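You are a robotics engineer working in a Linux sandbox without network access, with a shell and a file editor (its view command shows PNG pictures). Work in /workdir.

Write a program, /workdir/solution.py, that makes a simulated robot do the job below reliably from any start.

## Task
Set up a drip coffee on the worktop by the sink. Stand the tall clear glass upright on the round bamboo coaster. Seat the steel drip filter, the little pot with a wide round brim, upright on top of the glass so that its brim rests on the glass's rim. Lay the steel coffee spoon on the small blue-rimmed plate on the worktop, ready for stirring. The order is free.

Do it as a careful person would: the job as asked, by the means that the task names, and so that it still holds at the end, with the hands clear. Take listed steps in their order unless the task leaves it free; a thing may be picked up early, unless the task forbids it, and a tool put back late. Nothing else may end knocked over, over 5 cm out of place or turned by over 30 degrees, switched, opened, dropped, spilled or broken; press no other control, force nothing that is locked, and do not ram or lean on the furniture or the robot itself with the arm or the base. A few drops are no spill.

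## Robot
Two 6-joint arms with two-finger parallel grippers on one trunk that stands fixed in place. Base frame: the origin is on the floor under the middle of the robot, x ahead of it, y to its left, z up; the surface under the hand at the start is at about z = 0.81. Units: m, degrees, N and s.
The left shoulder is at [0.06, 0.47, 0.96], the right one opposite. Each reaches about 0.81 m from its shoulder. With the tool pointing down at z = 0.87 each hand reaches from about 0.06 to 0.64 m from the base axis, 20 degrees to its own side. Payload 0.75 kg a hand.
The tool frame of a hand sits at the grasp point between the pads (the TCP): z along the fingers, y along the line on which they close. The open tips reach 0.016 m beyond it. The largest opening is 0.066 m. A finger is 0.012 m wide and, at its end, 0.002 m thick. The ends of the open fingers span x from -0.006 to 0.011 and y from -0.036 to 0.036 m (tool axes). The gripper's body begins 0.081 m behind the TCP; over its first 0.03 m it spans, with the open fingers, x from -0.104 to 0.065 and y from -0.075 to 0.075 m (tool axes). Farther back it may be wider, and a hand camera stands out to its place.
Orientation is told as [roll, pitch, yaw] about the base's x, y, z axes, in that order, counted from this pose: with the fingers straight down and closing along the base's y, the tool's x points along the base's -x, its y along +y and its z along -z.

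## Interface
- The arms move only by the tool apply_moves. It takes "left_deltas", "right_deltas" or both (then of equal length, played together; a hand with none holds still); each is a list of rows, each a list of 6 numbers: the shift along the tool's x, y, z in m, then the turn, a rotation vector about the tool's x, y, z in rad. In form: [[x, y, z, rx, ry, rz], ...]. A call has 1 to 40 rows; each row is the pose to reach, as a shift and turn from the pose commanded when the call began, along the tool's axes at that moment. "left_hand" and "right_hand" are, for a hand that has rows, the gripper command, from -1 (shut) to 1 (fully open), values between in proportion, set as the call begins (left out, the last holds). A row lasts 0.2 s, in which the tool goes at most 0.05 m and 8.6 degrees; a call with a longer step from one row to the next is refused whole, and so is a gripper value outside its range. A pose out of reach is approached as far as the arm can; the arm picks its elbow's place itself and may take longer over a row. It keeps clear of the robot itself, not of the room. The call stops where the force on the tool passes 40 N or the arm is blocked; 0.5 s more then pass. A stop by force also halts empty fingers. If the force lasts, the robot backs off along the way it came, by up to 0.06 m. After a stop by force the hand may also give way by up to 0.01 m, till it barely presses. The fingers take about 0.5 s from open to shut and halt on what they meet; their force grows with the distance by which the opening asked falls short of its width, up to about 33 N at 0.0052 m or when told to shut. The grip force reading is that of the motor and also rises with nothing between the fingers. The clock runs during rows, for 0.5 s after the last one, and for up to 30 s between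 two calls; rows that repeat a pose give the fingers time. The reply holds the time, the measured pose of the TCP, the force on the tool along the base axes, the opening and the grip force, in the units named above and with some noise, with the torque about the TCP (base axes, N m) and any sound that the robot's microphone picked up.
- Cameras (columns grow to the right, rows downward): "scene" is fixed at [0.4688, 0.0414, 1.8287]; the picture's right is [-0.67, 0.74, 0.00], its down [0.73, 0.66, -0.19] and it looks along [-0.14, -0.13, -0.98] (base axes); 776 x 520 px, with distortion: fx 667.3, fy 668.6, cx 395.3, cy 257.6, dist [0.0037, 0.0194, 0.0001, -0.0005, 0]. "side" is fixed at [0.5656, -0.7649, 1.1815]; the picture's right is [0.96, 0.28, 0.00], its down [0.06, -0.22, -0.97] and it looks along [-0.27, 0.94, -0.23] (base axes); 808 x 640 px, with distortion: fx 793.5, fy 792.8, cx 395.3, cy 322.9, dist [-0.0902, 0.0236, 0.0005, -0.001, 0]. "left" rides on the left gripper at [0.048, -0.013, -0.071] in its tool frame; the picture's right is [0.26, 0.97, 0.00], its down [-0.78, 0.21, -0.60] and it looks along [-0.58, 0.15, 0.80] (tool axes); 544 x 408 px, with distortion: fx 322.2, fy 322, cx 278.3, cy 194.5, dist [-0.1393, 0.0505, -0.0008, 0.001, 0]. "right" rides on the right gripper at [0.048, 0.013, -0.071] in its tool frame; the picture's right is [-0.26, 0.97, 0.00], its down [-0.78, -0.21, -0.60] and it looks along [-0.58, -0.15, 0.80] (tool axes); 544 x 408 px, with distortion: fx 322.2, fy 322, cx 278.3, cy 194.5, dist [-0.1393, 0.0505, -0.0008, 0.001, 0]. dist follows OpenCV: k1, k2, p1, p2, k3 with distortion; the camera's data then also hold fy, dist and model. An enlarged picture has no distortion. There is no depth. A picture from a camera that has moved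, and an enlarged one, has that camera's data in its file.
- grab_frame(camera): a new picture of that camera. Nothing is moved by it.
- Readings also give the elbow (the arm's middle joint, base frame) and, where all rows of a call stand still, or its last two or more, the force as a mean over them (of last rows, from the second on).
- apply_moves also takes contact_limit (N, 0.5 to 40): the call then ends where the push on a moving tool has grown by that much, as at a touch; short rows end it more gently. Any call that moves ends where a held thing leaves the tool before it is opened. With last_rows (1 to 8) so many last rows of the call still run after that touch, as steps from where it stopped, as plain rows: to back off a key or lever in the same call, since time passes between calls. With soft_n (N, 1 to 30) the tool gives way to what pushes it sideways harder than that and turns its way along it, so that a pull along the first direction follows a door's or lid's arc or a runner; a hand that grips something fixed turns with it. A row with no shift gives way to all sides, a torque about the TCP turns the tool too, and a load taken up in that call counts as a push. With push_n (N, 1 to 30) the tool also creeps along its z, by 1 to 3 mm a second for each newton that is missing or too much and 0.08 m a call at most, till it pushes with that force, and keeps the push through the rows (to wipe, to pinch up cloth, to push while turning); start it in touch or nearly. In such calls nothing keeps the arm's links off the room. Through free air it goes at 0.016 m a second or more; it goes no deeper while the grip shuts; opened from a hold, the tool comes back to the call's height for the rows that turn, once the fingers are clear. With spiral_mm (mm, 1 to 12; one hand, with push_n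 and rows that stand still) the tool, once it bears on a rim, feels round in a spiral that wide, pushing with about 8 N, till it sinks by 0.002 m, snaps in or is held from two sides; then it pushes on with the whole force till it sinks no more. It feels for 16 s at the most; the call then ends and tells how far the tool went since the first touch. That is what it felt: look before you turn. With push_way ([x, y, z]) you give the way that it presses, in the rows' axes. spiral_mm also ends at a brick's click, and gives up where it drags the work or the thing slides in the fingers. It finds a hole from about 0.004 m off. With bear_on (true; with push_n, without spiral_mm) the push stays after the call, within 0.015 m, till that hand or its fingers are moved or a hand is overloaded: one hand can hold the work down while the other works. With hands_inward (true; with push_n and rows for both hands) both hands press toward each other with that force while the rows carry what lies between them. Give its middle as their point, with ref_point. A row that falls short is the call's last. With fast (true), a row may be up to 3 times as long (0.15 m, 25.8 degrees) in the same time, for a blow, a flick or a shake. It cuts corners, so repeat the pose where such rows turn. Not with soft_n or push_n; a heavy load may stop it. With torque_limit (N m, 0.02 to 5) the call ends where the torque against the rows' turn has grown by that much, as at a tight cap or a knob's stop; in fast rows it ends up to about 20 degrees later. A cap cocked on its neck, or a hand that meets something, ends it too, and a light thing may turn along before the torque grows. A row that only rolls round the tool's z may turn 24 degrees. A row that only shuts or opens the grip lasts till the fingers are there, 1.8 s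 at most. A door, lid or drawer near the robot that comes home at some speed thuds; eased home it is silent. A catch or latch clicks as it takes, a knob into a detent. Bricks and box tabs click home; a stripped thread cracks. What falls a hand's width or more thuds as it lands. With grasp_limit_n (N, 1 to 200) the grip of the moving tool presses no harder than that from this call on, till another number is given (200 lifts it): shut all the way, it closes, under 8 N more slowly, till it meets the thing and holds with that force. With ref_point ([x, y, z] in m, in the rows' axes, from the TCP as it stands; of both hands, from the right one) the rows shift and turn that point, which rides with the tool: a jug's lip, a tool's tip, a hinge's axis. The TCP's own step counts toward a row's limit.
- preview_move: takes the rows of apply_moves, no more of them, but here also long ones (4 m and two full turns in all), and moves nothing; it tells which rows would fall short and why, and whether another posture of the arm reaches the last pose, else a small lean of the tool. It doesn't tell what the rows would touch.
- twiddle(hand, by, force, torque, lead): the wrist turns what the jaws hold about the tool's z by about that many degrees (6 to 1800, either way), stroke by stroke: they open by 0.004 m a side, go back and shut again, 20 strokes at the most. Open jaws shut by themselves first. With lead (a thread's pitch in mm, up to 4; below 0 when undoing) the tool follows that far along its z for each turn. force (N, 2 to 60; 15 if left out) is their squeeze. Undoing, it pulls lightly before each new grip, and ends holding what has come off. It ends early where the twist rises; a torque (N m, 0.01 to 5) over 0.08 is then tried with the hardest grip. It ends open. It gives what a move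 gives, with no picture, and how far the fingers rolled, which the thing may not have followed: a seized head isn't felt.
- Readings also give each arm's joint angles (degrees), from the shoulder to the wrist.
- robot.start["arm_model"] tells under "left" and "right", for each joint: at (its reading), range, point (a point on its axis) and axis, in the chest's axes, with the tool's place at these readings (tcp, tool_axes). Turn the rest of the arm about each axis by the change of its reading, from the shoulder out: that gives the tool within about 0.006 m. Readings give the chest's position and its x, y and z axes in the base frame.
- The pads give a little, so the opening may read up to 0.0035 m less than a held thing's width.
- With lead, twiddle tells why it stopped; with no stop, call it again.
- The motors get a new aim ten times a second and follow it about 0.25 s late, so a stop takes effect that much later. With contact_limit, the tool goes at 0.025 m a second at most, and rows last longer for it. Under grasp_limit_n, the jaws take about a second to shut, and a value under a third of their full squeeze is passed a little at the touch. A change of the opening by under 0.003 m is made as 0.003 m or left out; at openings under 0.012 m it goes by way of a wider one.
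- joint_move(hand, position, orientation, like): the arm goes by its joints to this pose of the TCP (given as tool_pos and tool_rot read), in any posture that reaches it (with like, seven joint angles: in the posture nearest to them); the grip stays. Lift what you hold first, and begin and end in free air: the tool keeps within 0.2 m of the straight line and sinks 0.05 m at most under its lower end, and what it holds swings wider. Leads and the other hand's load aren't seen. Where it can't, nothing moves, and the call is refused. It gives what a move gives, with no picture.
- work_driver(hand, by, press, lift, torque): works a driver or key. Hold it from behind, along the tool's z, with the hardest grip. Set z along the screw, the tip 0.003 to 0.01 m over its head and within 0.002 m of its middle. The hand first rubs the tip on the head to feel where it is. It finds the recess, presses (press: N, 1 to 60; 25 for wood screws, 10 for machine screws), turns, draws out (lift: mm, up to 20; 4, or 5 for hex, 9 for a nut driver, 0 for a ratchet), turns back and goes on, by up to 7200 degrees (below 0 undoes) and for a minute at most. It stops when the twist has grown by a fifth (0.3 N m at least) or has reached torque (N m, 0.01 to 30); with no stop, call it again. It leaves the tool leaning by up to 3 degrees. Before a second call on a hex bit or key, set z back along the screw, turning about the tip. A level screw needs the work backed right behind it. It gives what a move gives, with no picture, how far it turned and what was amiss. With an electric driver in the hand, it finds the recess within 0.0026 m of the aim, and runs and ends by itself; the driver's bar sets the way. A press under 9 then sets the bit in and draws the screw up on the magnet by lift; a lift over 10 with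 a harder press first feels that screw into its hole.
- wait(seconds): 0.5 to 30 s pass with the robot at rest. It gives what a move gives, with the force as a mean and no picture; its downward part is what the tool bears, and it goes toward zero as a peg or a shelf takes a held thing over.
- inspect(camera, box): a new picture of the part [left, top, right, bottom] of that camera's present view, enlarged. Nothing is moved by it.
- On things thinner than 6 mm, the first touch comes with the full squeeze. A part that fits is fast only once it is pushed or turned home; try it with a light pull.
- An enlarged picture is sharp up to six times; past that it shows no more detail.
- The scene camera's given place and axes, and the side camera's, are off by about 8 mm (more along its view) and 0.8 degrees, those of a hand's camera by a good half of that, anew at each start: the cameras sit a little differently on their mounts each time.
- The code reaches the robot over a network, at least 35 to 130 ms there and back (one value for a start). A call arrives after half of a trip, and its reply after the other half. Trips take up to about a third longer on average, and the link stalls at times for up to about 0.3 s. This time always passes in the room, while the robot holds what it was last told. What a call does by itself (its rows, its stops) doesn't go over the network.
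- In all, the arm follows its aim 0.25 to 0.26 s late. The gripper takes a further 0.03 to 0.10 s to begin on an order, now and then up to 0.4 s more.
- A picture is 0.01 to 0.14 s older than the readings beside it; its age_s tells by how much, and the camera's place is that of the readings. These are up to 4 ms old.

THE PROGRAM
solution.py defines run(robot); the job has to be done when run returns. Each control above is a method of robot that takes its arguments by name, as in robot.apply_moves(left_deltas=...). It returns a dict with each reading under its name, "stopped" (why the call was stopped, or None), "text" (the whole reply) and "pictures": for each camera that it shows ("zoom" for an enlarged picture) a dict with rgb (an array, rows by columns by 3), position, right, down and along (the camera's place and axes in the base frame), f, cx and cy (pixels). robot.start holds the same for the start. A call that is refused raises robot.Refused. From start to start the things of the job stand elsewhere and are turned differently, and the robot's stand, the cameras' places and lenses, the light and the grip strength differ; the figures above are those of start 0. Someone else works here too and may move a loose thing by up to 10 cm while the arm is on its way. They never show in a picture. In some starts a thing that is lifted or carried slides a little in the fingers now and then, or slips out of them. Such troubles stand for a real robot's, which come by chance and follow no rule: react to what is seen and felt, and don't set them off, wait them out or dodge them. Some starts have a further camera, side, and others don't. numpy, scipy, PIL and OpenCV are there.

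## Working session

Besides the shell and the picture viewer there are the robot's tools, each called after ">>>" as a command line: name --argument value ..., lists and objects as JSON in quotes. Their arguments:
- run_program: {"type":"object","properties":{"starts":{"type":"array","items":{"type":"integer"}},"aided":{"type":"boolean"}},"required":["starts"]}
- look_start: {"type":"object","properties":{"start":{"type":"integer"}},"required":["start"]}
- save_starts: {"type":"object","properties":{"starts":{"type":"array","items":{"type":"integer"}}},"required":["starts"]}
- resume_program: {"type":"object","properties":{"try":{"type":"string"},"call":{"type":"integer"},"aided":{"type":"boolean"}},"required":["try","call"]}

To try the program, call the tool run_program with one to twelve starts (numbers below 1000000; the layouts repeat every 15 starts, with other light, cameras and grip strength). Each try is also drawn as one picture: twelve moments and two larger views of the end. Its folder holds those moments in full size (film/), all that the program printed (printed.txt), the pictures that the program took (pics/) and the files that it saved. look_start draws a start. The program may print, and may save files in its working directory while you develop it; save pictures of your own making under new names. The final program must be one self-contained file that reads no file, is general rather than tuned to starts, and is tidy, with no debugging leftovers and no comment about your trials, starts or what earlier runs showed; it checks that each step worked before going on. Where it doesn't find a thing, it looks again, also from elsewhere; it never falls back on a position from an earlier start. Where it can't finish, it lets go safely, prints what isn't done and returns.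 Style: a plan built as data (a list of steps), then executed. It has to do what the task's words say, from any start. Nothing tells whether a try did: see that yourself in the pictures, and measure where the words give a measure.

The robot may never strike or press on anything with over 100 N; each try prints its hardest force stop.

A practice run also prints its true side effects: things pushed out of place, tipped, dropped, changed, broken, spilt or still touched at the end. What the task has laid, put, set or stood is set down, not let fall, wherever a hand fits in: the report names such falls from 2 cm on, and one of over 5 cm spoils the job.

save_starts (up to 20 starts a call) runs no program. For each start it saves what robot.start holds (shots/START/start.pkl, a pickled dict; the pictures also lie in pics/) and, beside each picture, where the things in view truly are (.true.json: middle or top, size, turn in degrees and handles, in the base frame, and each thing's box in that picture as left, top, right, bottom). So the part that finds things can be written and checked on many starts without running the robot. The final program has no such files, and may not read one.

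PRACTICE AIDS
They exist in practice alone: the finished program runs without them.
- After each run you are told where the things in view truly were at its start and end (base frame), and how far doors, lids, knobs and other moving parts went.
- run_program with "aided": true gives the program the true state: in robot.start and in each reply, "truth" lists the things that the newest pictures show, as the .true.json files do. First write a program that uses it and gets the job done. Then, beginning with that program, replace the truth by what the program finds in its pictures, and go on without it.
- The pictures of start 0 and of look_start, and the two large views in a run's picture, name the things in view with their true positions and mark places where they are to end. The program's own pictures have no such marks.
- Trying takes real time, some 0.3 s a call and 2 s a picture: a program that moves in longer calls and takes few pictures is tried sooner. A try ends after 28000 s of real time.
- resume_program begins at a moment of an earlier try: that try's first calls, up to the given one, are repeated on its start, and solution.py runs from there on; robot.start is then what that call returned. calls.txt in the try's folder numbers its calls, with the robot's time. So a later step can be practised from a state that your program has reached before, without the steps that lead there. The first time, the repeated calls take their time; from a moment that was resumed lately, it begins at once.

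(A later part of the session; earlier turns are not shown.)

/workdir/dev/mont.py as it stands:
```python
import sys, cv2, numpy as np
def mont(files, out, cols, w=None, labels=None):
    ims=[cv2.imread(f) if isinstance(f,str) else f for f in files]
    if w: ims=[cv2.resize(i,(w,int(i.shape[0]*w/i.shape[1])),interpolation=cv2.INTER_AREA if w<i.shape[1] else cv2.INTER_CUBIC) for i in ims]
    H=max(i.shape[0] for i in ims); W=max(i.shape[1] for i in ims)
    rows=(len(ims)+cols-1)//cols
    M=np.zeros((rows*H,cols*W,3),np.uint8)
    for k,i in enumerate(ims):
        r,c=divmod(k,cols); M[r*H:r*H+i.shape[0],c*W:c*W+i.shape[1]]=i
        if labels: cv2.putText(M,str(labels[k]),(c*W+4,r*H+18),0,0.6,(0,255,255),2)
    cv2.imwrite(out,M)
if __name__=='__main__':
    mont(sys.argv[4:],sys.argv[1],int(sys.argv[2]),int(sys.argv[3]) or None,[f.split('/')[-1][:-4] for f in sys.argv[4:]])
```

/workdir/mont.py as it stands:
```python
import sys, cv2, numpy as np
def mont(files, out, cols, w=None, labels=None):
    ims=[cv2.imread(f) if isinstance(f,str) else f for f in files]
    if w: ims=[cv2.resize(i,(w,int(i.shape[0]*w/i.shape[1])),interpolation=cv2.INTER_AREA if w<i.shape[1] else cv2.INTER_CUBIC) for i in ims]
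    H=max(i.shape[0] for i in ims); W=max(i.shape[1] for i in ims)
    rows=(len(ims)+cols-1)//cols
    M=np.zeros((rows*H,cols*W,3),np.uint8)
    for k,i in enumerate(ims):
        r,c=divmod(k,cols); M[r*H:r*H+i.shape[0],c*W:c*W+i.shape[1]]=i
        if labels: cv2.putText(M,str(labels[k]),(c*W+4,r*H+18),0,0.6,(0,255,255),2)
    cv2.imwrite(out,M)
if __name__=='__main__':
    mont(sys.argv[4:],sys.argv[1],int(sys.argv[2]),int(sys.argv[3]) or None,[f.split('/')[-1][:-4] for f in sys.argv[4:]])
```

```bash
cd /workdir; cat src/p3_job.py | head -420
```

```text
# ---------------------------------------------------------------- choosing a grasp

BITE = {"glass": 0.04, "filter": 0.03, "spoon": 0.012}
ROLL = {"glass": 4.5 * DEG, "filter": -3 * DEG}
CLEARANCE = 0.018
TILTS = np.arange(0, 56, 5) * DEG
YAWS = np.arange(-180, 180, 10) * DEG
Grasp = namedtuple("Grasp", "arm hold pick place")


def holds(name, arm):
    """Ways to hold a thing, as tool poses in its frame, each with a cost.

    The glass and the filter are wider than the jaws. They are pinched by their wall,
    on the side from which the hand's camera sees them whole.
    """
    shape, to_tool = SHAPES[name], DOWN @ frame(-Fingers.tip)
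    for tilt in TILTS:
        if name == "spoon":
            for x, yaw in itertools.product((0.005, -0.012, -0.03), (0, np.pi)):
                tip = frame((x, 0, 0.0015 + 0.005 * np.sin(tilt)), (0, 0, yaw))
                yield tip @ about("y", -tilt) @ to_tool, (tilt / 0.6) ** 2 + 25 * abs(x - 0.005)
        else:
            z = shape.height - BITE[name] * np.cos(tilt)
            tip = frame((BITE[name] * np.sin(tilt) / 2, -arm.outward * (shape.wall_radius(z) - 0.001), z))
            yield tip @ about("x", arm.outward * ROLL[name]) @ about("y", -tilt) @ to_tool, (tilt / 0.45) ** 2


def hand_points():
    """Points on the underside of the hand, in the tool frame."""
    fingers = [Fingers(0.03).corners(back, side) for back in (0.02, 0.04, 0.06, 0.08) for side in (-1, 1)]
    body = itertools.product((-0.03, 0, 0.03), np.linspace(-0.075, 0.075, 7), (-0.081,))
    cameras = itertools.product((-0.104, -0.08, -0.055, 0.048, 0.065), (-0.03, 0, 0.03), (-0.081,))
    return np.vstack([*fingers, list(body), list(cameras)])


class Relief:
    """How high things stand on the worktop, to keep the hand and its load clear of them."""

    CELL, LOW, TALL, BACK = 0.005, 0.042, 0.25, 0.65

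    def __init__(self, view, things):
        self.points, view = grid(self.CELL), view.without(things)
        flat, seen = view.sample(view.rgb, self.points), view.sample(view.clear, self.points) > 0.5
        self.wood, x = seen & is_wood(flat), self.points[..., 0]
        self.edge = x[np.argmax(self.wood.mean(1) > 0.25), 0]
        clutter = seen & ~self.wood & (x > self.edge + 0.01)
        height = np.where(x > self.BACK, clutter * self.TALL, (clutter & ~is_pale(flat)) * self.LOW)
        self.clutter = cv2.morphologyEx(height.astype(np.float32), cv2.MORPH_OPEN, np.ones((3, 3))) + TOP
        self.height = self.clutter

    def furnish(self, things, but):
        """Put the things of the job into the relief, but for the one that is to be moved."""
        self.height = self.clutter.copy()
        for name, pose in things.items():
            if name != but:
                under = np.linalg.norm(self.points[..., :2] - pose[:2, 3], axis=2) < SHAPES[name].radius
                self.height[under] = np.maximum(self.height[under], pose[2, 3] + SHAPES[name].height)

    def at(self, image, points):
        cells = np.round((points[..., :2] - AREA[0]) / self.CELL).astype(int)
        return image[np.clip(cells[..., 0], 0, image.shape[0] - 1), np.clip(cells[..., 1], 0, image.shape[1] - 1)]

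    def highest(self, points, margin):
        """The highest top within `margin` of each point."""
        size = 2 * int(round(margin / self.CELL)) + 1
        return self.at(cv2.dilate(self.height, cv2.getStructuringElement(cv2.MORPH_ELLIPSE, (size, size))), points)

    def crowding(self, tools):
        """A cost for tool poses that bring the hand near to things."""
        points = apply(tools, hand_points())
        near, close = ((self.highest(points, margin) + margin / 2 - points[..., 2]).max(-1) for margin in (0.03, 0.01))
        return 1.5 * (near > 0) + 12 * (close > 0) + 20 * np.maximum(close, 0)

    def blindness(self, cameras):
        """A cost for camera poses that would see little of the wood."""
        rays = np.array([[x, y, 1] for x in np.linspace(-0.7, 0.7, 7) for y in np.linspace(-0.55, 0.1, 5)])
        eyes = cameras[..., None, :3, 3]
        rays = apply(cameras, rays) - eyes
        hits = eyes + rays * (eyes[..., 2:] - TOP) / np.maximum(-rays[..., 2:], 0.01)
        useful = self.at(self.wood, hits) & (np.linalg.norm(hits - eyes, axis=-1) < 0.5)
        useful &= ((hits[..., :2] > AREA[0]) & (hits[..., :2] < AREA[1])).all(-1)
        return 6 * np.maximum(0.45 - useful.mean(-1), 0)


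def best_turn(arm, hold, poses, relief):
    """Of some poses of a held thing, the one that suits the arm best, and its cost."""
    tools = poses @ hold
    raised = lifted(tools, 0.025)
    cost = arm.strain(raised) + relief.crowding(tools) + relief.blindness(raised @ arm.mount)
    return poses[np.argmin(cost)], cost.min()


def turned(pose):
    return frame(pose[:3, 3]) @ about("z", YAWS)


def choose_grasp(arms, name, pose, goal, relief):
    """The arm and hold that serve both where the thing is and where it is to go."""
    options = []
    for arm in arms:
        for hold, cost in holds(name, arm):
            pick, pick_cost = best_turn(arm, hold, pose[None] if name == "spoon" else turned(pose), relief)
            place, place_cost = best_turn(arm, hold, turned(goal), relief)
            options.append((cost + pick_cost + place_cost, Grasp(arm, hold, pick, place)))
    cost, grasp = min(options, key=lambda option: option[0])
    if not np.isfinite(cost):
        raise Setback(f"no arm reaches both the {name} and its place")
    return grasp


def choose_route(arm, name, hold, start, end, relief):
    """Poses of a carried thing from above `start` to above `end`: low, and round things rather than over them."""
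    shape = SHAPES[name]
    foot = line((-0.075, 0, 0), (0.075, 0, 0), 9)[:, :3] if name == "spoon" else circle(shape.radius, 0, 12)
    points = np.vstack([foot, foot / 2, apply(hold, hand_points())])
    a, b, share = start[:3, 3] * [1, 1, 0], end[:3, 3] * [1, 1, 0], np.linspace(0, 1, 31)[:, None]
    swerves = np.array([[x, y, 0] for x, y in itertools.product(np.linspace(-0.12, 0.12, 9), repeat=2)])
    tracks = a + share * (b - a) + 4 * share * (1 - share) * swerves[:, None]
    walked = np.cumsum(np.linalg.norm(np.diff(tracks, axis=1, prepend=tracks[:, :1]), axis=2), axis=1)
    turn, options = yaw_of(np.linalg.inv(start) @ end), []
    for turn in (turn, turn - 2 * np.pi * np.sign(turn)):
        poses = frame(tracks, (yaw_of(start) + share * turn) * [0, 0, 1])
        swept = apply(poses, points)
        needed = (relief.highest(swept, 0.015) - swept[..., 2]).max(-1)
        needed[:, [0, -1]] = np.maximum(needed[:, [0, -1]], [start[2, 3] - CLEARANCE, end[2, 3]])
        poses[..., 2, 3] = (needed[:, None] - 2 * np.abs(walked[:, None] - walked[..., None])).max(-1) + CLEARANCE
        risk = 60 * (poses[..., 2, 3] - TOP) + 10 * (tracks[..., 0] < relief.edge + 0.04)
        cost = np.minimum(arm.strain(poses @ hold), 50).max(1) + 10 * (1 + risk).mean(1) * walked[:, -1] + abs(turn)
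        options.append((cost.min(), poses[np.argmin(cost)]))
    return min(options, key=lambda option: option[0])[1]


def choose_post(arm, aim, busy, relief):
    """A tool pose from which the idle hand's camera sees `aim` from the side, clear of the busy arm's points."""
    cameras = []
    for distance, bearing in itertools.product(np.arange(0.28, 0.56, 0.04), np.arange(50, 141, 10) * DEG * arm.outward):
        height = max(aim[2] + 0.62 * distance, 1.12)
        cameras.append(facing(np.r_[aim[:2] + distance * np.array([np.cos(bearing), np.sin(bearing)]), height], aim))
    cameras = np.array(cameras)
    tools, eyes = cameras @ np.linalg.inv(arm.mount), cameras[:, :3, 3]
    apart = np.linalg.norm(arm.skeleton(tools)[:, :, None] - busy.reshape(-1, 3), axis=-1).min((1, 2))
    sights = aim + np.linspace(0.25, 0.7, 8)[:, None] * (eyes - aim)[:, None]
    blocked = (relief.highest(sights, 0.03) > sights[..., 2] - 0.02).any(1)
    cost = arm.strain(tools) + relief.blindness(cameras) + 8 * np.linalg.norm(eyes - aim, axis=1) + 2 * blocked
    cost += (np.maximum(0.28 - apart, 0) / 0.03) ** 2 + 20 * (eyes[:, 0] > relief.BACK - 0.08)
    return tools[np.argmin(cost)]


# ---------------------------------------------------------------- the job

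Load = namedtuple("Load", "name arm origin")


class Job:
    SAFE_HEIGHT, JAWS, ATTEMPTS = 1.04, 0.034, 7
    FOUND = {"plate": 0.3, "coaster": 0.2, "filter": 0.25, "glass": 0.15, "spoon": 0.4}
    SEEN = {"plate": 0.35, "coaster": 0.3, "filter": 0.3, "glass": 0.22, "spoon": 0.3}
    CENTRED = {"glass": 0.012, "filter": 0.007, "spoon": 0.02}

    def __init__(self, robot):
        self.robot = robot
        self.arms = [Arm(robot, side) for side in ("left", "right")]
        for arm in self.arms:
            arm.fit_mount(View(robot.start["pictures"][arm.side]))
        self.scene = View(robot.start["pictures"]["scene"])
        self.grain, self.relief = Grain(), None
        self.things, self.load, self.hold = {}, None, None

    # ------------------------------------------------------------ looking

    def new_scene(self):
        return View(self.robot.grab_frame(camera="scene")["pictures"]["scene"]).placed(self.scene.pose)

    def enlarged(self, camera, view, things):
        """A new, enlarged picture of the part of a view that shows some things."""
        pixels = np.vstack([view.project(view.contour(name, pose)) for name, pose in things.items()])
        size = np.array(view.rgb.shape[1::-1])
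        half = np.minimum(np.maximum(0.7 * np.ptp(pixels, axis=0), size / 10), size / 2)
        middle = np.clip((pixels.min(0) + pixels.max(0)) / 2, half, size - half)
        box = [int(value) for value in (*(middle - half), *(middle + half))]
        return View(self.robot.inspect(camera=camera, box=box)["pictures"]["zoom"]).placed(view.pose)

    def idle(self):
        return [arm for arm in self.arms if self.load is None or arm is not self.load.arm]

    def park(self):
        for arm in self.idle():
            if arm.miss(arm.home) > 0.05:
                arm.travel(arm.home, self.SAFE_HEIGHT, opening=WIDE)

    def calibrate(self):
        """Set the scene camera's height by the size at which it shows the plate and the coaster."""
        self.park()
        self.scene, errors = self.new_scene(), []
        for name in ("plate", "coaster"):
            pose, confidence = find(self.scene, name)
            if confidence > self.FOUND[name]:
                view = self.enlarged("scene", self.scene, {name: pose})
                errors.append(view.fit(SHAPES[name], pose, [0.003, 0.003, 0.012, 0, 0, 0], draws=1200)[0][2, 3] - TOP)
        self.scene = self.scene.placed(lifted(self.scene.pose, -np.mean(errors or [0])))
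        self.grain.learn(self.scene)

    def outlooks(self):
        """One view of the worktop after another, each with the name of its camera."""
        yield "scene", self.scene
        yield "scene", self.new_scene()
        for arm in self.idle():
            for x, y in ((0.45, 0.2), (0.55, 0.05), (0.4, 0.05)):
                arm.travel(frame((x, y * arm.outward, 1.08)) @ about("y", -0.3) @ DOWN, self.SAFE_HEIGHT, opening=WIDE)
                yield arm.side, arm.look(self.grain)
            self.park()

    def search(self, name, others):
        """The pose of a thing that may be anywhere on the worktop but where the others are."""
        for camera, view in self.outlooks():
            pose, confidence = find(view.without(others), name)
            note("search " + camera, name, pose, confidence)
            if confidence > self.FOUND[name]:
                pose, score = self.enlarged(camera, view, {name: pose}).fit_standing(name, pose, 0.002)
                note("found", name, pose, score)
                if score > self.SEEN[name]:
                    self.park()
                    return pose
        raise Setback(f"the {name} is not to be seen")

    def survey(self):
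        """Find all things anew; those that were set on others are first looked for there."""
        self.park()
        self.scene, found = self.new_scene(), {}
        for step in reversed(PLAN):
            if step.thing not in found and step.thing in self.things and self.things[step.thing][2, 3] > TOP + 0.003:
                pose = self.goal(step)
                view = self.enlarged("scene", self.scene, {step.thing: pose, step.onto: self.things[step.onto]})
                pose, score = find_near(view, step.thing, pose, SHAPES[step.onto].radius / 2)
                note("still", step.thing, pose, score, view=view)
                if score > self.SEEN[step.thing]:
                    found[step.thing] = pose
            if step.thing in found:
                found[step.onto] = self.things[step.onto]
        for name in SHAPES:
            if name not in found:
                found[name] = self.search(name, found)
        self.things = found
        self.grain.learn(self.scene.without(found))
        self.relief = Relief(self.scene, found)

    def goal(self, step):
        return frame(self.things[step.onto][:3, 3] + [0, 0, SEAT[step.thing]])

    def is_done(self, step):
        if step.thing not in self.things or step.onto not in self.things:
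            return False
        pose, goal = self.things[step.thing], self.goal(step)
        return gap(pose, goal) < self.CENTRED[step.thing] and abs(pose[2, 3] - goal[2, 3]) < 0.005 and lean_of(pose) < 5 * DEG

    def confirm(self, arm, sight, name):
        """The pose of a standing thing as the watching hand sees it; it must not have been moved."""
        view = self.enlarged(arm.side, sight, {name: self.things[name]})
        if self.load:
            view = view.without({self.load.name: self.held()})
        pose, score = view.fit_standing(name, self.things[name], 0.002)
        note("confirm", name, pose, score, view=view, arm=arm)
        if score < self.SEEN[name] or gap(pose, self.things[name]) > 0.008:
            raise Setback(f"the {name} is not where it was seen")
        return pose

    # ------------------------------------------------------------ handling

    def pick(self, name, grasp):
        arm, pose = grasp.arm, grasp.pick
        arm.travel(backed(pose @ grasp.hold, BITE[name] + 0.05), self.SAFE_HEIGHT, opening=self.JAWS)
        for distance in (BITE[name] + 0.015, 0):
            view = arm.look(self.grain)
            pose, score = view.fit_standing(name, pose, 0.003)
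            note("pick sees", name, pose, score, view=view, arm=arm)
            if score < self.SEEN[name]:
                raise Setback(f"the {name} is not where it was seen")
            if distance:
                arm.settle(backed(pose @ grasp.hold, distance), 0.003)
        if name == "spoon":
            arm.settle(backed(pose @ grasp.hold, 0.005), 0.002)
            arm.go_straight(pose @ grasp.hold, 0.006, touching=True)
        else:
            arm.go_straight(pose @ grasp.hold, 0.008)
            arm.settle(pose @ grasp.hold, 0.0025)
        note("at grasp", name, arm.tool() @ np.linalg.inv(grasp.hold), arm.miss(pose @ grasp.hold))
        arm.grip(0)
        note("shut", name, arm.tool() @ np.linalg.inv(grasp.hold), arm.opening())
        self.load, self.hold = Load(name, arm, pose), grasp.hold
        arm.go_straight(lifted(pose, CLEARANCE) @ grasp.hold, 0.008)
        self.check_hold()
        if self.held()[2, 3] < pose[2, 3] + 0.005:
            raise Setback(f"the {name} has not come up with the hand")

    def held(self):
        return self.load.arm.tool() @ np.linalg.inv(self.hold)

    def check_hold(self):
        """See in the hand's camera how the thing sits in the fingers now."""
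        name, arm, _ = self.load
        if arm.opening() < 0.0008:
            raise Setback(f"the {name} is not in the fingers")
        view, fits = arm.look(self.grain), []
        spread = [0.004, 0.0005, 0.002, 0, 0.08, 0.02] if name == "spoon" else [0.0015, 0.001, 0.003, 0.04, 0.06, 0]
        for slide in [0] if name == "spoon" else np.arange(0, BITE[name], 0.007):
            guess = self.held() @ frame((0, 0, -slide))
            tips = (np.linalg.inv(guess) @ arm.tool())[:3, 3]
            pose, score = view.fit(SHAPES[name], guess, spread, tips, draws=600)
            fits.append((score - 0.03 * (slide > 0), pose))
        score, pose = max(fits, key=lambda fit: fit[0])
        note("held", name, pose, np.r_[score, arm.opening(), (np.linalg.inv(self.held()) @ pose)[2, 3], turn_of(np.linalg.inv(self.held()) @ pose) / DEG], view=view, arm=arm)
        if score > self.SEEN[name]:
            self.hold = np.linalg.inv(pose) @ arm.tool()

    def carry(self, place):
        """Take the load to just above a place."""
        name, arm, _ = self.load
        route = choose_route(arm, name, self.hold, self.held(), place, self.relief)
        note("route", name, route[15], np.round(route[::3, 2, 3] - TOP, 3))
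        arm.glide(between(arm.tool(), route[0] @ self.hold) + list(route[1:] @ self.hold), 0.018)
        self.check_hold()

    def lower(self, place):
        """Lower the load till it bears on what is under it."""
        name, arm, _ = self.load
        for depth in (0.001, 0.004):
            arm.go_straight(lifted(place, -depth) @ self.hold, 0.005, touching=True)
            note("down", name, self.held(), depth)
            if self.held()[2, 3] < place[2, 3] + 0.001:
                break

    def release(self):
        name, arm, _ = self.load
        self.things[name] = self.held()
        arm.grip(self.JAWS)
        self.load = None
        arm.go_straight(backed(arm.tool(), BITE[name] + 0.03), 0.012)

    def put_back(self):
        """Set the load down where it was taken from."""
        name, arm, origin = self.load
        if arm.opening() < 0.0008:
            return self.release()
        self.check_hold()
        if gap(self.held(), origin) > 0.015:
            self.carry(origin)
        place = frame((*self.held()[:2, 3], origin[2, 3]), (0, 0, yaw_of(self.held())))
        arm.go_straight(lifted(place, 0.004) @ self.hold, 0.008, touching=True)
        self.lower(place)
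        self.release()

    def perform(self, step):
        name = step.thing
        self.relief.furnish(self.things, but=name)
        grasp = choose_grasp(self.arms, name, self.things[name], self.goal(step), self.relief)
        arm, other, place = grasp.arm, self.arms[grasp.arm is self.arms[0]], grasp.place
        note("grasp " + arm.side, name, grasp.pick, np.round([yaw_of(grasp.pick) / DEG, yaw_of(grasp.place) / DEG, 180 - lean_of(grasp.hold) / DEG, grasp.hold[1, 3], arm.slack(grasp.pick @ grasp.hold), arm.slack(grasp.place @ grasp.hold)], 3))
        route = choose_route(arm, name, grasp.hold, grasp.pick, place, self.relief) @ grasp.hold
        busy = arm.skeleton(np.concatenate([route, lifted(route[[0, -1]], 0.12)]))
        other.travel(choose_post(other, place[:3, 3] + [0, 0, 0.02], busy, self.relief), self.SAFE_HEIGHT, opening=WIDE)
        sight = other.look(self.grain)
        self.pick(name, grasp)
        target = self.confirm(other, sight, step.onto)
        self.carry(place)
        self.confirm(other, sight, step.onto)
        for above in (0.012, 0.008):
            arm.settle(lifted(place, above) @ self.hold, 0.002)
            view = self.enlarged(other.side, sight, {name: self.held()})
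            note("believed", name, self.held(), 0)
            pose, score = view.fit(SHAPES[name], self.held(), [0.002, 0.002, 0.001, 0.01, 0.01, 0])
            note("watch held", name, pose, score, view=view)
            if score > self.SEEN[name]:
                error = (pose[:3, 3] - target[:3, 3]) - (self.held()[:3, 3] - self.things[step.onto][:3, 3])
                place = frame(self.goal(step)[:3, 3] - 0.5 * error * [1, 1, 0], (0, 0, yaw_of(place)))
        self.check_hold()
        self.lower(place)
        view = self.enlarged(other.side, sight, {name: self.held()})
        pose, score = view.fit(SHAPES[name], self.held(), [0.002, 0.002, 0.001, 0.01, 0.01, 0])
        note("seated", name, pose, score, view=view)
        self.release()
        view = self.enlarged(other.side, sight, {name: place})
        pose, score = view.fit(SHAPES[name], place, [0.002, 0.002, 0.001, 0.02, 0.02, 0.02 * (name == "spoon")])
        note("after", name, pose, score, view=view, arm=other)

    def execute(self, plan):
        self.calibrate()
        for attempt in range(self.ATTEMPTS):
            try:
                self.survey()
                pending = [step for step in plan if not self.is_done(step)]
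                if not pending:
                    break
                self.perform(pending[0])
            except (Setback, self.robot.Refused) as setback:
                print("Setback:", setback)
                if "not to be seen" in str(setback):
                    break
                if self.load:
                    self.put_back()
        self.park()
        for step in plan:
            print(f"{step.thing} on the {step.onto}:", "done" if self.is_done(step) else "NOT done")


def run(robot):
    Job(robot).execute(PLAN)
```

```bash
cd /workdir; cat src/p3_job.py | tail -n +421; cat src/dev_tail.py
```

```text
# ---- development only
import pickle as _pk, os as _os, time as _time, traceback as _tb
_S = {"log": [], "truth": {}, "n": 0, "clock": 0}
_N = {'tall glass': 'glass', 'bamboo coaster': 'coaster', 'drip coffee filter': 'filter', 'coffee spoon': 'spoon', 'small plate': 'plate'}


class _Spy:
    def __init__(self, robot):
        self._r, self.start, self.Refused = robot, robot.start, robot.Refused
        self._keep("start", {}, robot.start)

    def _keep(self, name, k, r):
        _S["log"].append((name, k, r))
        _S["clock"] = r.get("clock", _S["clock"])
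        for t in r.get("truth", []):
            if t["name"] in _N and t["centre"][1] > -0.45:
                n = _N[t["name"]]
                old = _S["truth"].get(n)
                if old and n != _S.get("held") and np.linalg.norm(np.subtract(old[0]["centre"], t["centre"])) > 0.004:
                    print("   >> MOVED", n, "call", len(_S["log"]) - 1, name, old[0]["centre"], "->", t["centre"], "tilt", t["tilt"], "last seen at call", old[1] - 1)
                _S["truth"][n] = (t, len(_S["log"]))
        if r.get("stopped") or "sound" in r.get("text", "") or "heard" in r.get("text", ""):
            print("   !! call", len(_S["log"]) - 1, name, r.get("stopped"), [l for l in r["text"].split("\n") if not l.startswith(("left", "right", "chest", "truth"))])

    def __getattr__(self, name):
        def call(**k):
            r = getattr(self._r, name)(**k)
            self._keep(name, k, r)
            return r
        return call


def note(what, name, pose, value, view=None, arm=None):
    t, at = _S["truth"].get(name, (None, 0))
    up = pose[:3, 2]
    np.set_printoptions(suppress=True, linewidth=200)
    if what == "at grasp":
        _S["held"] = name
    if what in ("still", "found"):
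        _S["held"] = None
    mid = pose[:3, 3] + up * SHAPES[name].height / 2
    s = f"[{len(_S['log']) - 1:3d} {_S['clock']:5.1f}s] {what:11s} {name:7s} {np.round(mid * 1000, 1)} lean {np.round(up[:2] / DEG, 1)} v={np.round(value, 4)}"
    if t is not None and len(_S["log"]) - at < 1:
        s += f" | -true {np.round((mid - t['centre']) * 1000, 1)} tilt {t['tilt']}"
    if arm is not None:
        s += f" | sh {np.round(arm.shift * 1000, 1)} tw {np.round(turn_of(arm.twist) / DEG, 1)}"
    if view is not None:
        _S["n"] += 1
        im = np.clip(view.rgb[..., ::-1] * (0.6 + 0.4 * view.clear[..., None]), 0, 255).astype(np.uint8).copy()
        for u in view.project(apply(pose, SHAPES[name].outline(view.eye(pose))[:, :3])):
            if np.abs(u).max() < 3000:
                cv2.circle(im, tuple(np.round(u * 8).astype(int)), 8, (0, 255, 255), -1, cv2.LINE_AA, 3)
        _os.makedirs("dbg", exist_ok=True)
        cv2.imwrite(f"dbg/{len(_S['log']) - 1:03d}_{what.replace(' ', '')}_{name}.jpg", im)
    print(s)


_run = run


def run(robot):
    try:
        _run(_Spy(robot))
    except Exception:
        _tb.print_exc()
        print(_tb.format_exc())
    _pk.dump(_S["log"], open("log.pkl", "wb"))
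```

```bash
cd /workdir; ls runs; cat runs/009_start1/printed.txt | cut -c1-230; ls runs/009_start1/dbg; cat dev/calls.py; cat dev/data.py
```

```text
002_start0
003_start0
003_start3
006_start2
007_start0
008_start0
008_start1
009_start1
009_start13
[  6   8.5s] search scene plate   [527.1  74.5 821.5] lean [0. 0.] v=0.7464 | -true [-3.9 -5.5  0.5] tilt 0
[  7   8.5s] found       plate   [528.   73.9 821.5] lean [0. 0.] v=0.832 | -true [-3.  -6.1  0.5] tilt 0
[  7   8.5s] search scene coaster [307.1 -97.6 813. ] lean [0. 0.] v=0.5886 | -true [-2.9 -3.6  0. ] tilt 0
[  8   8.5s] found       coaster [307.  -99.9 813. ] lean [0. 0.] v=0.7813 | -true [-3.  -5.9  0. ] tilt 0
[  8   8.5s] search scene filter  [332.8  69.2 843. ] lean [0. 0.] v=0.6753 | -true [-4.2 -3.8  0. ] tilt 0
[  9   8.5s] found       filter  [333.7  67.  843. ] lean [0. 0.] v=0.7863 | -true [-3.3 -6.   0. ] tilt 0
[  9   8.5s] search scene glass   [ 586.7 -160.4  867.5] lean [0. 0.] v=0.4955 | -true [-3.3 -2.4 -0.5] tilt 0
[ 10   8.5s] found       glass   [ 586.5 -160.1  867.5] lean [0. 0.] v=0.3435 | -true [-3.5 -2.1 -0.5] tilt 0
[ 10   8.5s] search scene spoon   [472.9 211.8 815. ] lean [0. 0.] v=0.7697 | -true [-5.1 -5.2  0. ] tilt 0
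[ 11   8.5s] found       spoon   [473.8 211.6 815. ] lean [0. 0.] v=0.748 | -true [-4.2 -5.4  0. ] tilt 0
[ 11   8.5s] grasp right glass   [ 586.5 -160.1  867.5] lean [0. 0.] v=[60.    70.    25.376  0.034  0.069  0.221] | -true [-3.5 -2.1 -0.5] tilt 0
   >> MOVED glass call 14 apply_moves [0.59, -0.158, 0.868] -> [0.601, -0.093, 0.868] tilt 0 last seen at call 13
   >> MOVED glass call 15 grab_frame [0.601, -0.093, 0.868] -> [0.602, -0.084, 0.868] tilt 0 last seen at call 14
[ 15  31.4s] pick sees   glass   [ 587.5 -160.4  867.5] lean [0. 0.] v=0.0826 | -true [-14.5 -76.4  -0.5] tilt 0 | sh [-4.4 -3.6  5.8] tw [ 2.9 -0.8 -2.8]
Setback: the glass is not where it was seen
   >> MOVED glass call 16 apply_moves [0.602, -0.084, 0.868] -> [0.603, -0.078, 0.868] tilt 0 last seen at call 15
[ 18  43.8s] search scene plate   [527.1  74.5 821.5] lean [0. 0.] v=0.7473 | -true [-3.9 -5.5  0.5] tilt 0
[ 19  43.8s] found       plate   [528.   73.9 821.5] lean [0. 0.] v=0.8313 | -true [-3.  -6.1  0.5] tilt 0
[ 19  43.8s] search scene coaster [307.2 -97.6 813. ] lean [0. 0.] v=0.5934 | -true [-2.8 -3.6  0. ] tilt 0
[ 20  43.8s] found       coaster [307.  -99.9 813. ] lean [0. 0.] v=0.7794 | -true [-3.  -5.9  0. ] tilt 0
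[ 20  43.8s] search scene filter  [332.8  69.1 843. ] lean [0. 0.] v=0.6728 | -true [-4.2 -3.9  0. ] tilt 0
[ 21  43.8s] found       filter  [333.7  67.  843. ] lean [0. 0.] v=0.7875 | -true [-3.3 -6.   0. ] tilt 0
[ 21  43.8s] search scene glass   [597.8 -79.8 867.5] lean [0. 0.] v=0.3865 | -true [-5.2 -1.8 -0.5] tilt 0
[ 22  43.8s] found       glass   [599.3 -80.9 867.5] lean [0. 0.] v=0.2913 | -true [-3.7 -2.9 -0.5] tilt 0
[ 22  43.8s] search scene spoon   [472.8 211.8 815. ] lean [0. 0.] v=0.7701 | -true [-5.2 -5.2  0. ] tilt 0
[ 23  43.8s] found       spoon   [473.8 211.7 815. ] lean [0. 0.] v=0.7488 | -true [-4.2 -5.3  0. ] tilt 0
[ 23  43.8s] grasp right glass   [599.3 -80.9 867.5] lean [0. 0.] v=[ 50.    -20.     45.176   0.035   0.059   0.108] | -true [-3.7 -2.9 -0.5] tilt 0
[ 27  63.5s] pick sees   glass   [601.7 -80.5 867.5] lean [0. 0.] v=0.3105 | -true [-1.3 -2.5 -0.5] tilt 0 | sh [-3.8 -6.4  8.3] tw [ 3.3 -0.1 -2.8]
[ 29  66.1s] pick sees   glass   [602.  -79.1 867.5] lean [0. 0.] v=0.2472 | -true [-1.  -1.1 -0.5] tilt 0 | sh [-4.1 -5.8  8.2] tw [ 3.4 -0.1 -2.7]
[ 30  69.6s] at grasp    glass   [601.3 -78.2 869. ] lean [-0.1 -0.3] v=0.0019 | -true [-1.7 -0.2  1. ] tilt 0
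[ 31  71.4s] shut        glass   [603.2 -78.6 870.9] lean [-0.5 -0.3] v=0.0109 | -true [ 2.2 -2.6  1.9] tilt 3
[ 33  72.8s] held        glass   [599.8 -78.5 877.4] lean [1.1 0.2] v=[ 0.466   0.0062 -0.0006  0.3148 -0.1518 -0.    ] | -true [-6.2 -6.5  3.4] tilt 6 | sh [-5.  -5.7  9.2] tw [ 3.4 -0.  -2.6]
[ 34  72.8s] confirm     coaster [304.4 -99.4 813. ] lean [0. 0.] v=0.7782 | -true [-5.6 -5.4  0. ] tilt 0 | sh [-5.  -6.4 -0.9] tw [ 1.3 -0.9  1.6]
[ 34  72.8s] route       glass   [422.9 -59.3 885.5] lean [0. 0.] v=[0.018 0.018 0.018 0.018 0.018 0.018 0.024 0.024 0.024 0.024 0.024] | -true [-184.1   11.7    9.5] tilt 6
[ 37  84.2s] held        glass   [299.8 -89.7 882.2] lean [-0.9 -0.4] v=[ 0.4589  0.0061  0.004  -0.5054 -2.7151  0.    ] | -true [-4.2 -4.7  6.2] tilt 4 | sh [-13.7  -0.2  -4.5] tw [ 4.2  1.6 -0.7]
[ 38  84.2s] confirm     coaster [304.2 -99.6 813. ] lean [0. 0.] v=0.653 | -true [-5.8 -5.6  0. ] tilt 0 | sh [-5.  -6.4 -0.9] tw [ 1.3 -0.9  1.6]
[ 40  87.3s] believed    glass   [ 306.1 -100.2  885.4] lean [ 0.4 -0.2] v=0 | -true [-4.9 -4.2  6.4] tilt 4
[ 40  87.3s] watch held  glass   [305.4 -99.7 884.7] lean [-0.2 -0.3] v=0.0709 | -true [-5.6 -3.7  5.7] tilt 4
[ 42  88.5s] believed    glass   [307.5 -99.7 882.5] lean [-0.   0.1] v=0 | -true [-4.5 -4.7  6.5] tilt 5
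[ 42  88.5s] watch held  glass   [309.7 -93.9 879.5] lean [-0.2  1.6] v=0.2477 | -true [-2.3  1.1  3.5] tilt 5
[ 43  88.5s] held        glass   [ 310.2 -102.7  877.2] lean [-2.7  4.1] v=[ 0.4496  0.0061 -0.0051 -2.9876 -3.7309 -0.    ] | -true [-1.8 -7.7  1.2] tilt 5 | sh [-13.3  -0.1  -4.6] tw [ 4.2  1.5 -0.5]
[ 44  91.7s] down        glass   [ 307.6 -102.4  873.8] lean [-0.4  0. ] v=0.001 | -true [-1.4 -7.4 -0.2] tilt 0
[ 45  91.7s] seated      glass   [ 303.5 -100.   874.7] lean [-0.4  0.3] v=0.3043 | -true [-5.5 -5.   0.7] tilt 0
[ 48  97.0s] after       glass   [ 304.  -100.1  874.7] lean [0.5 0.5] v=0.5196 | -true [-5.  -5.1  0.7] tilt 0 | sh [-5.  -6.4 -0.9] tw [ 1.3 -0.9  1.6]
[ 52 110.5s] still       glass   [306.6 -98.7 873.5] lean [0. 0.] v=0.4985 | -true [-2.4 -3.7 -0.5] tilt 0
[ 52 110.5s] search scene plate   [527.1  74.4 821.5] lean [0. 0.] v=0.7456 | -true [-3.9 -5.6  0.5] tilt 0
[ 53 110.5s] found       plate   [528.   73.9 821.5] lean [0. 0.] v=0.8323 | -true [-3.  -6.1  0.5] tilt 0
[ 53 110.5s] search scene filter  [332.8  69.2 843. ] lean [0. 0.] v=0.673 | -true [-4.2 -3.8  0. ] tilt 0
[ 54 110.5s] found       filter  [333.7  67.  843. ] lean [0. 0.] v=0.7822 | -true [-3.3 -6.   0. ] tilt 0
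[ 54 110.5s] search scene spoon   [472.8 211.8 815. ] lean [0. 0.] v=0.7693 | -true [-5.2 -5.2 -0. ] tilt 0
[ 55 110.5s] found       spoon   [473.8 211.6 815. ] lean [-0. -0.] v=0.7505 | -true [-4.2 -5.4 -0. ] tilt 0
[ 55 110.5s] grasp left  spoon   [473.8 211.6 815. ] lean [-0. -0.] v=[ -1.717 -30.     20.      0.      0.179   0.065] | -true [-4.2 -5.4 -0. ] tilt 0
[ 59 125.6s] pick sees   spoon   [471.8 211.2 815. ] lean [0. 0.] v=0.7916 | -true [-6.2 -5.8 -0. ] tilt 0 | sh [ -5.2 -10.5   1.2] tw [-0.1 -1.2  0.4]
[ 61 127.8s] pick sees   spoon   [471.6 211.2 815. ] lean [0. 0.] v=0.7681 | -true [-6.4 -5.8 -0. ] tilt 0 | sh [ -4.9 -11.3   1.1] tw [-0.1 -1.2  0.3]
[ 63 130.9s] at grasp    spoon   [472.1 211.  814.4] lean [0. 0.] v=0.0008 | -true [-5.9 -6.  -0.6] tilt 0
[ 64 132.7s] shut        spoon   [473.1 210.5 815.1] lean [-0.1  0.2] v=0.0053 | -true [-5.9 -5.5  0.1] tilt 0
[ 66 134.1s] held        spoon   [473.3 211.9 826.5] lean [-0.8  0.1] v=[ 0.6468  0.0053 -0.0017 -0.     -1.2397 -0.0542] | -true [-2.7 -5.1 -2.5] tilt 1 | sh [ -5.  -11.3   1. ] tw [-0.  -1.1  0.1]
[ 67 134.1s] confirm     plate   [522.3  68.8 821.5] lean [0. 0.] v=0.6855 | -true [ -8.7 -11.2   0.5] tilt 0 | sh [-8.4  0.4  4.1] tw [ 3.3 -0.1 -2. ]
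[ 67 134.1s] route       spoon   [500.7 172.9 856. ] lean [0. 0.] v=[0.018 0.018 0.018 0.018 0.023 0.041 0.041 0.041 0.041 0.041 0.041] | -true [ 23.7 -44.1  27. ] tilt 1
[ 69 138.8s] held        spoon   [528.8  76.  854.4] lean [ 0.4 -0.5] v=[ 0.6937  0.0053  0.      0.      0.4153 -0.0531] | -true [-0.2 -7.  -2.6] tilt 2 | sh [-5.  -9.8  0.8] tw [ 0.2 -1.2  0.8]
[ 70 138.8s] confirm     plate   [522.2  68.7 821.5] lean [0. 0.] v=0.6266 | -true [ -8.8 -11.3   0.5] tilt 0 | sh [-8.4  0.4  4.1] tw [ 3.3 -0.1 -2. ]
[ 72 140.6s] believed    spoon   [528.8  74.3 846.3] lean [-0.1  0. ] v=0 | -true [-1.2 -6.7 -1.7] tilt 1
[ 72 140.6s] watch held  spoon   [524.   72.9 846.2] lean [ 1.2 -0. ] v=0.5026 | -true [-6.  -8.1 -1.8] tilt 1
[ 74 141.8s] believed    spoon   [528.2  70.3 843.4] lean [-0.1  0.2] v=0 | -true [-0.8 -6.7 -2.6] tilt 1
[ 74 141.8s] watch held  spoon   [524.2  69.8 842.6] lean [0.7 0.2] v=0.4355 | -true [-4.8 -7.2 -3.4] tilt 1
[ 75 141.8s] held        spoon   [528.7  70.5 842.3] lean [-0.7  0.7] v=[ 0.6857  0.0053 -0.0012  0.     -0.7243 -0.091 ] | -true [-0.3 -6.5 -3.7] tilt 1 | sh [-5.  -9.6  1. ] tw [ 0.1 -1.2  0.8]
[ 76 143.9s] down        spoon   [526.9  72.3 835.9] lean [ 0.1 -0. ] v=0.001 | -true [-0.1 -6.7 -3.1] tilt 2
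[ 77 143.9s] seated      spoon   [524.9  71.8 835.3] lean [ 1.3 -0.5] v=0.4121 | -true [-2.1 -7.2 -3.7] tilt 2
[ 80 148.2s] after       spoon   [524.7  67.7 832.9] lean [1.5 0.1] v=0.2902 | -true [  6.7 -20.3   2.9] tilt 6 | sh [-8.4  0.4  4.1] tw [ 3.3 -0.1 -2. ]
[ 84 160.0s] still       spoon   [516.1  79.6 835. ] lean [-0. -0.] v=0.4687 | -true [-1.9 -8.4  5. ] tilt 6
[ 85 160.0s] still       glass   [306.6 -98.7 873.5] lean [0. 0.] v=0.5053 | -true [-2.4 -3.7 -0.5] tilt 0
[ 85 160.0s] search scene filter  [332.8  69.2 843. ] lean [0. 0.] v=0.6746 | -true [-4.2 -3.8  0. ] tilt 0
[ 86 160.0s] found       filter  [333.8  67.  843. ] lean [0. 0.] v=0.783 | -true [-3.2 -6.   0. ] tilt 0
[ 86 160.0s] grasp right filter  [333.8  67.  843. ] lean [0. 0.] v=[70.    60.    30.136  0.03   0.078  0.191] | -true [-3.2 -6.   0. ] tilt 0
[ 90 177.4s] pick sees   filter  [332.6  66.7 843. ] lean [0. 0.] v=0.7414 | -true [-4.4 -6.3  0. ] tilt 0 | sh [-9.  -0.7  7.5] tw [ 3.1  1.1 -2.8]
[ 92 179.8s] pick sees   filter  [332.8  66.9 843. ] lean [0. 0.] v=0.7171 | -true [-4.2 -6.1  0. ] tilt 0 | sh [-8.9 -0.6  7.6] tw [ 3.1  1.  -3. ]
[ 93 183.0s] at grasp    filter  [333.2  68.5 843.2] lean [-0.1  0. ] v=0.0016 | -true [-3.8 -4.5  0.2] tilt 0
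[ 94 184.8s] shut        filter  [333.   69.6 844. ] lean [-0.1 -0.3] v=0.0074 | -true [-3.  -7.4  0. ] tilt 1
[ 96 186.3s] held        filter  [331.9  71.1 855.5] lean [ 1.6 -7.6] v=[ 0.6905  0.0054 -0.0025  4.2908 -6.9999  0.    ] | -true [-4.1 -6.9  0.5] tilt 8 | sh [-8.8 -0.9  8. ] tw [ 3.1  0.9 -2.9]
[ 97 186.3s] confirm     glass   [303.3 -91.2 873.5] lean [0. 0.] v=0.4835 | -true [-5.7  3.8 -0.5] tilt 0 | sh [ -3.9 -11.2   3. ] tw [-1.5 -0.7  1.7]
Setback: the glass is not where it was seen
[ 98 186.3s] held        filter  [331.9  71.9 855.7] lean [ 1.5 -7.8] v=[ 0.699   0.0054 -0.      0.0352 -0.0129 -0.    ] | -true [-5.1 -6.1 -0.3] tilt 8 | sh [-8.8 -0.2  8.2] tw [ 3.3  0.9 -2.9]
[100 191.8s] down        filter  [331.3  76.2 844.8] lean [-0.1 -0.4] v=0.001 | -true [-2.7 -7.8  1.8] tilt 1
[101 193.1s] down        filter  [332.3  78.5 845.1] lean [-0.2 -0.5] v=0.004 | -true [-2.7 -7.5  2.1] tilt 1
[107 210.1s] still       spoon   [516.1  79.6 835. ] lean [0. 0.] v=0.4747 | -true [-1.9 -8.4  5. ] tilt 6
[108 210.1s] still       glass   [306.6 -98.7 873.5] lean [0. 0.] v=0.5019 | -true [-2.4 -3.7 -0.5] tilt 0
[108 210.1s] search scene filter  [329.9  82.2 843. ] lean [0. 0.] v=0.6772 | -true [-5.1 -3.8  0. ] tilt 0
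[109 210.1s] found       filter  [332.   80.1 843. ] lean [0. 0.] v=0.7877 | -true [-3.  -5.9  0. ] tilt 0
[109 210.1s] grasp right filter  [332.   80.1 843. ] lean [0. 0.] v=[70.    60.    30.136  0.03   0.069  0.194] | -true [-3.  -5.9  0. ] tilt 0
[113 227.1s] pick sees   filter  [330.8  79.7 843. ] lean [0. 0.] v=0.7351 | -true [-4.2 -6.3  0. ] tilt 0 | sh [-9.1 -0.6  7.8] tw [ 3.2  1.2 -2.8]
[115 229.5s] pick sees   filter  [330.9  79.7 843. ] lean [0. 0.] v=0.7067 | -true [-4.1 -6.3  0. ] tilt 0 | sh [-9.1 -0.9  7.8] tw [ 3.1  1.2 -2.8]
[119 235.8s] at grasp    filter  [330.3  80.1 842.4] lean [0.1 0. ] v=0.0009 | -true [-4.7 -5.9 -0.6] tilt 0
[120 237.6s] shut        filter  [331.6  80.6 843.9] lean [-0.  -0.1] v=0.0054 | -true [-3.4 -9.4 -0.1] tilt 2
[122 239.0s] held        filter  [329.2  81.2 858.4] lean [-0.4 -1.8] v=[ 0.6561  0.0054  0.0007  0.4284 -1.8896  0.    ] | -true [-4.8 -5.8 -0.6] tilt 2 | sh [-9.1  0.1  7.2] tw [ 3.2  1.  -2.6]
[123 239.0s] confirm     glass   [307.8 -97.5 873.5] lean [0. 0.] v=0.4489 | -true [-1.2 -2.5 -0.5] tilt 0 | sh [ -4.4 -11.    3.2] tw [-1.8 -0.6  1.6]
[123 239.0s] route       filter  [318.   51.8 870.9] lean [0. 0.] v=[0.018 0.018 0.018 0.018 0.018 0.028 0.069 0.12  0.139 0.139 0.139] | -true [-16.  -35.2  11.9] tilt 2
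[125 245.6s] held        filter  [308.5 -96.8 982.4] lean [-0.3 -0.6] v=[ 0.6391  0.0054 -0.      0.0712 -0.1799 -0.    ] | -true [-3.5 -5.8  0.4] tilt 1 | sh [-9.2 -0.6  7.1] tw [ 3.3  0.8 -2.5]
[126 245.6s] confirm     glass   [307.4 -97.2 873.5] lean [0. 0.] v=0.4346 | -true [-1.6 -2.2 -0.5] tilt 0 | sh [ -4.4 -11.    3.2] tw [-1.8 -0.6  1.6]
[130 250.1s] believed    filter  [306.9 -98.9 971.3] lean [0.4 0.1] v=0 | -true [-4.1 -6.9  1.3] tilt 0
[130 250.1s] watch held  filter  [307.9 -95.3 970.2] lean [0.2 0. ] v=0.4895 | -true [-3.1 -3.3  0.2] tilt 0
[133 252.4s] believed    filter  [305.  -99.3 968. ] lean [ 0.1 -0.1] v=0 | -true [-4.  -6.3  1. ] tilt 0
[133 252.4s] watch held  filter  [306.6 -96.3 966.5] lean [-0.2  0. ] v=0.4881 | -true [-2.4 -3.3 -0.5] tilt 0
[134 252.4s] held        filter  [304.9 -99.1 967.3] lean [ 0.1 -0.1] v=[ 0.6365  0.0054  0.     -0.0361  0.0057 -0.    ] | -true [-4.1 -6.1  0.3] tilt 0 | sh [-9.3 -0.3  6.4] tw [ 3.3  0.9 -2.6]
[135 255.0s] down        filter  [306.7 -99.1 960.8] lean [-0.4 -0. ] v=0.001 | -true [-4.3 -6.1 -0.2] tilt 1
[136 256.3s] down        filter  [308.5 -97.1 960.9] lean [-0.7 -0.8] v=0.004 | -true [-3.5 -6.1 -0.1] tilt 1
[137 256.3s] seated      filter  [310.8 -94.8 960.4] lean [-0.9 -0.8] v=0.4831 | -true [-2.2 -3.8 -0.6] tilt 1
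[140 260.6s] after       filter  [ 310.4 -100.6  960.1] lean [-0.1 -0. ] v=0.7057 | -true [-2.6 -3.6  0.1] tilt 0 | sh [ -4.4 -11.    3.2] tw [-1.8 -0.6  1.6]
[144 271.9s] still       filter  [ 310.5 -102.5  959.5] lean [0. 0.] v=0.6996 | -true [-2.5 -5.5 -0.5] tilt 0
[145 271.9s] still       spoon   [516.2  79.6 835. ] lean [0. 0.] v=0.4775 | -true [-1.8 -8.4  5. ] tilt 6
glass on the coaster: done
spoon on the plate: done
filter on the glass: done
015_picksees_glass.jpg
027_picksees_glass.jpg
029_picksees_glass.jpg
033_held_glass.jpg
034_confirm_coaster.jpg
037_held_glass.jpg
038_confirm_coaster.jpg
040_watchheld_glass.jpg
042_watchheld_glass.jpg
043_held_glass.jpg
045_seated_glass.jpg
048_after_glass.jpg
052_still_glass.jpg
059_picksees_spoon.jpg
061_picksees_spoon.jpg
066_held_spoon.jpg
067_confirm_plate.jpg
069_held_spoon.jpg
070_confirm_plate.jpg
072_watchheld_spoon.jpg
074_watchheld_spoon.jpg
075_held_spoon.jpg
077_seated_spoon.jpg
080_after_spoon.jpg
084_still_spoon.jpg
085_still_glass.jpg
090_picksees_filter.jpg
092_picksees_filter.jpg
096_held_filter.jpg
097_confirm_glass.jpg
098_held_filter.jpg
107_still_spoon.jpg
108_still_glass.jpg
113_picksees_filter.jpg
115_picksees_filter.jpg
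122_held_filter.jpg
123_confirm_glass.jpg
125_held_filter.jpg
126_confirm_glass.jpg
130_watchheld_filter.jpg
133_watchheld_filter.jpg
134_held_filter.jpg
137_seated_filter.jpg
140_after_filter.jpg
144_still_filter.jpg
145_still_spoon.jpg
import sys,pickle,numpy as np
np.set_printoptions(suppress=True,linewidth=200)
log=pickle.load(open(f'/workdir/runs/{sys.argv[1]}/log.pkl','rb'))
side=sys.argv[2]
for i in range(int(sys.argv[3]),int(sys.argv[4])+1):
    n,k,r=log[i]
    if n!='apply_moves': continue
    rows=k.get(side+'_deltas')
    if rows is None: continue
    print(i,len(rows),np.round(np.array(rows[-1])*[1000,1000,1000,57.3,57.3,57.3],1),r[side+'_tool_pos'],r[side+'_tool_rot'],'F',r[side+'_ft_force'],'J',r[side+'_joint angles'],r[side+'_opening'])
import json,glob,pickle,numpy as np
NAMES={'tall glass':'glass','bamboo coaster':'coaster','drip coffee filter':'filter','coffee spoon':'spoon','small plate':'plate'}
def truth(i):
    d={}
    for k in range(i%15,60,15):
      for f in glob.glob(f'/workdir/shots/{k}/pics/*.true.json'):
        for t in json.load(open(f))['things']:
            if t['name'] in NAMES and t['centre'][2]>0.8 and t['centre'][1]>-0.4: d[NAMES[t['name']]]=t
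    return d
def start(i): return pickle.load(open(f'/workdir/shots/{i}/start.pkl','rb'))
```

```bash
cd /workdir/dev; D=../runs/009_start1/dbg; E=../runs/009_start13/dbg; ls $E | grep glass; python3 mont.py ../v/a.png 3 600 $D/033_held_glass.jpg $D/037_held_glass.jpg $D/043_held_glass.jpg $(ls $E/*held_glass.jpg | grep -v watch | head -3)
```

```text
015_picksees_glass.jpg
017_picksees_glass.jpg
021_held_glass.jpg
024_held_glass.jpg
027_watchheld_glass.jpg
029_watchheld_glass.jpg
030_held_glass.jpg
033_seated_glass.jpg
036_after_glass.jpg
040_still_glass.jpg
047_picksees_glass.jpg
049_picksees_glass.jpg
053_held_glass.jpg
056_held_glass.jpg
062_watchheld_glass.jpg
064_watchheld_glass.jpg
065_held_glass.jpg
067_seated_glass.jpg
070_after_glass.jpg
074_still_glass.jpg
107_still_glass.jpg
119_confirm_glass.jpg
122_confirm_glass.jpg
```

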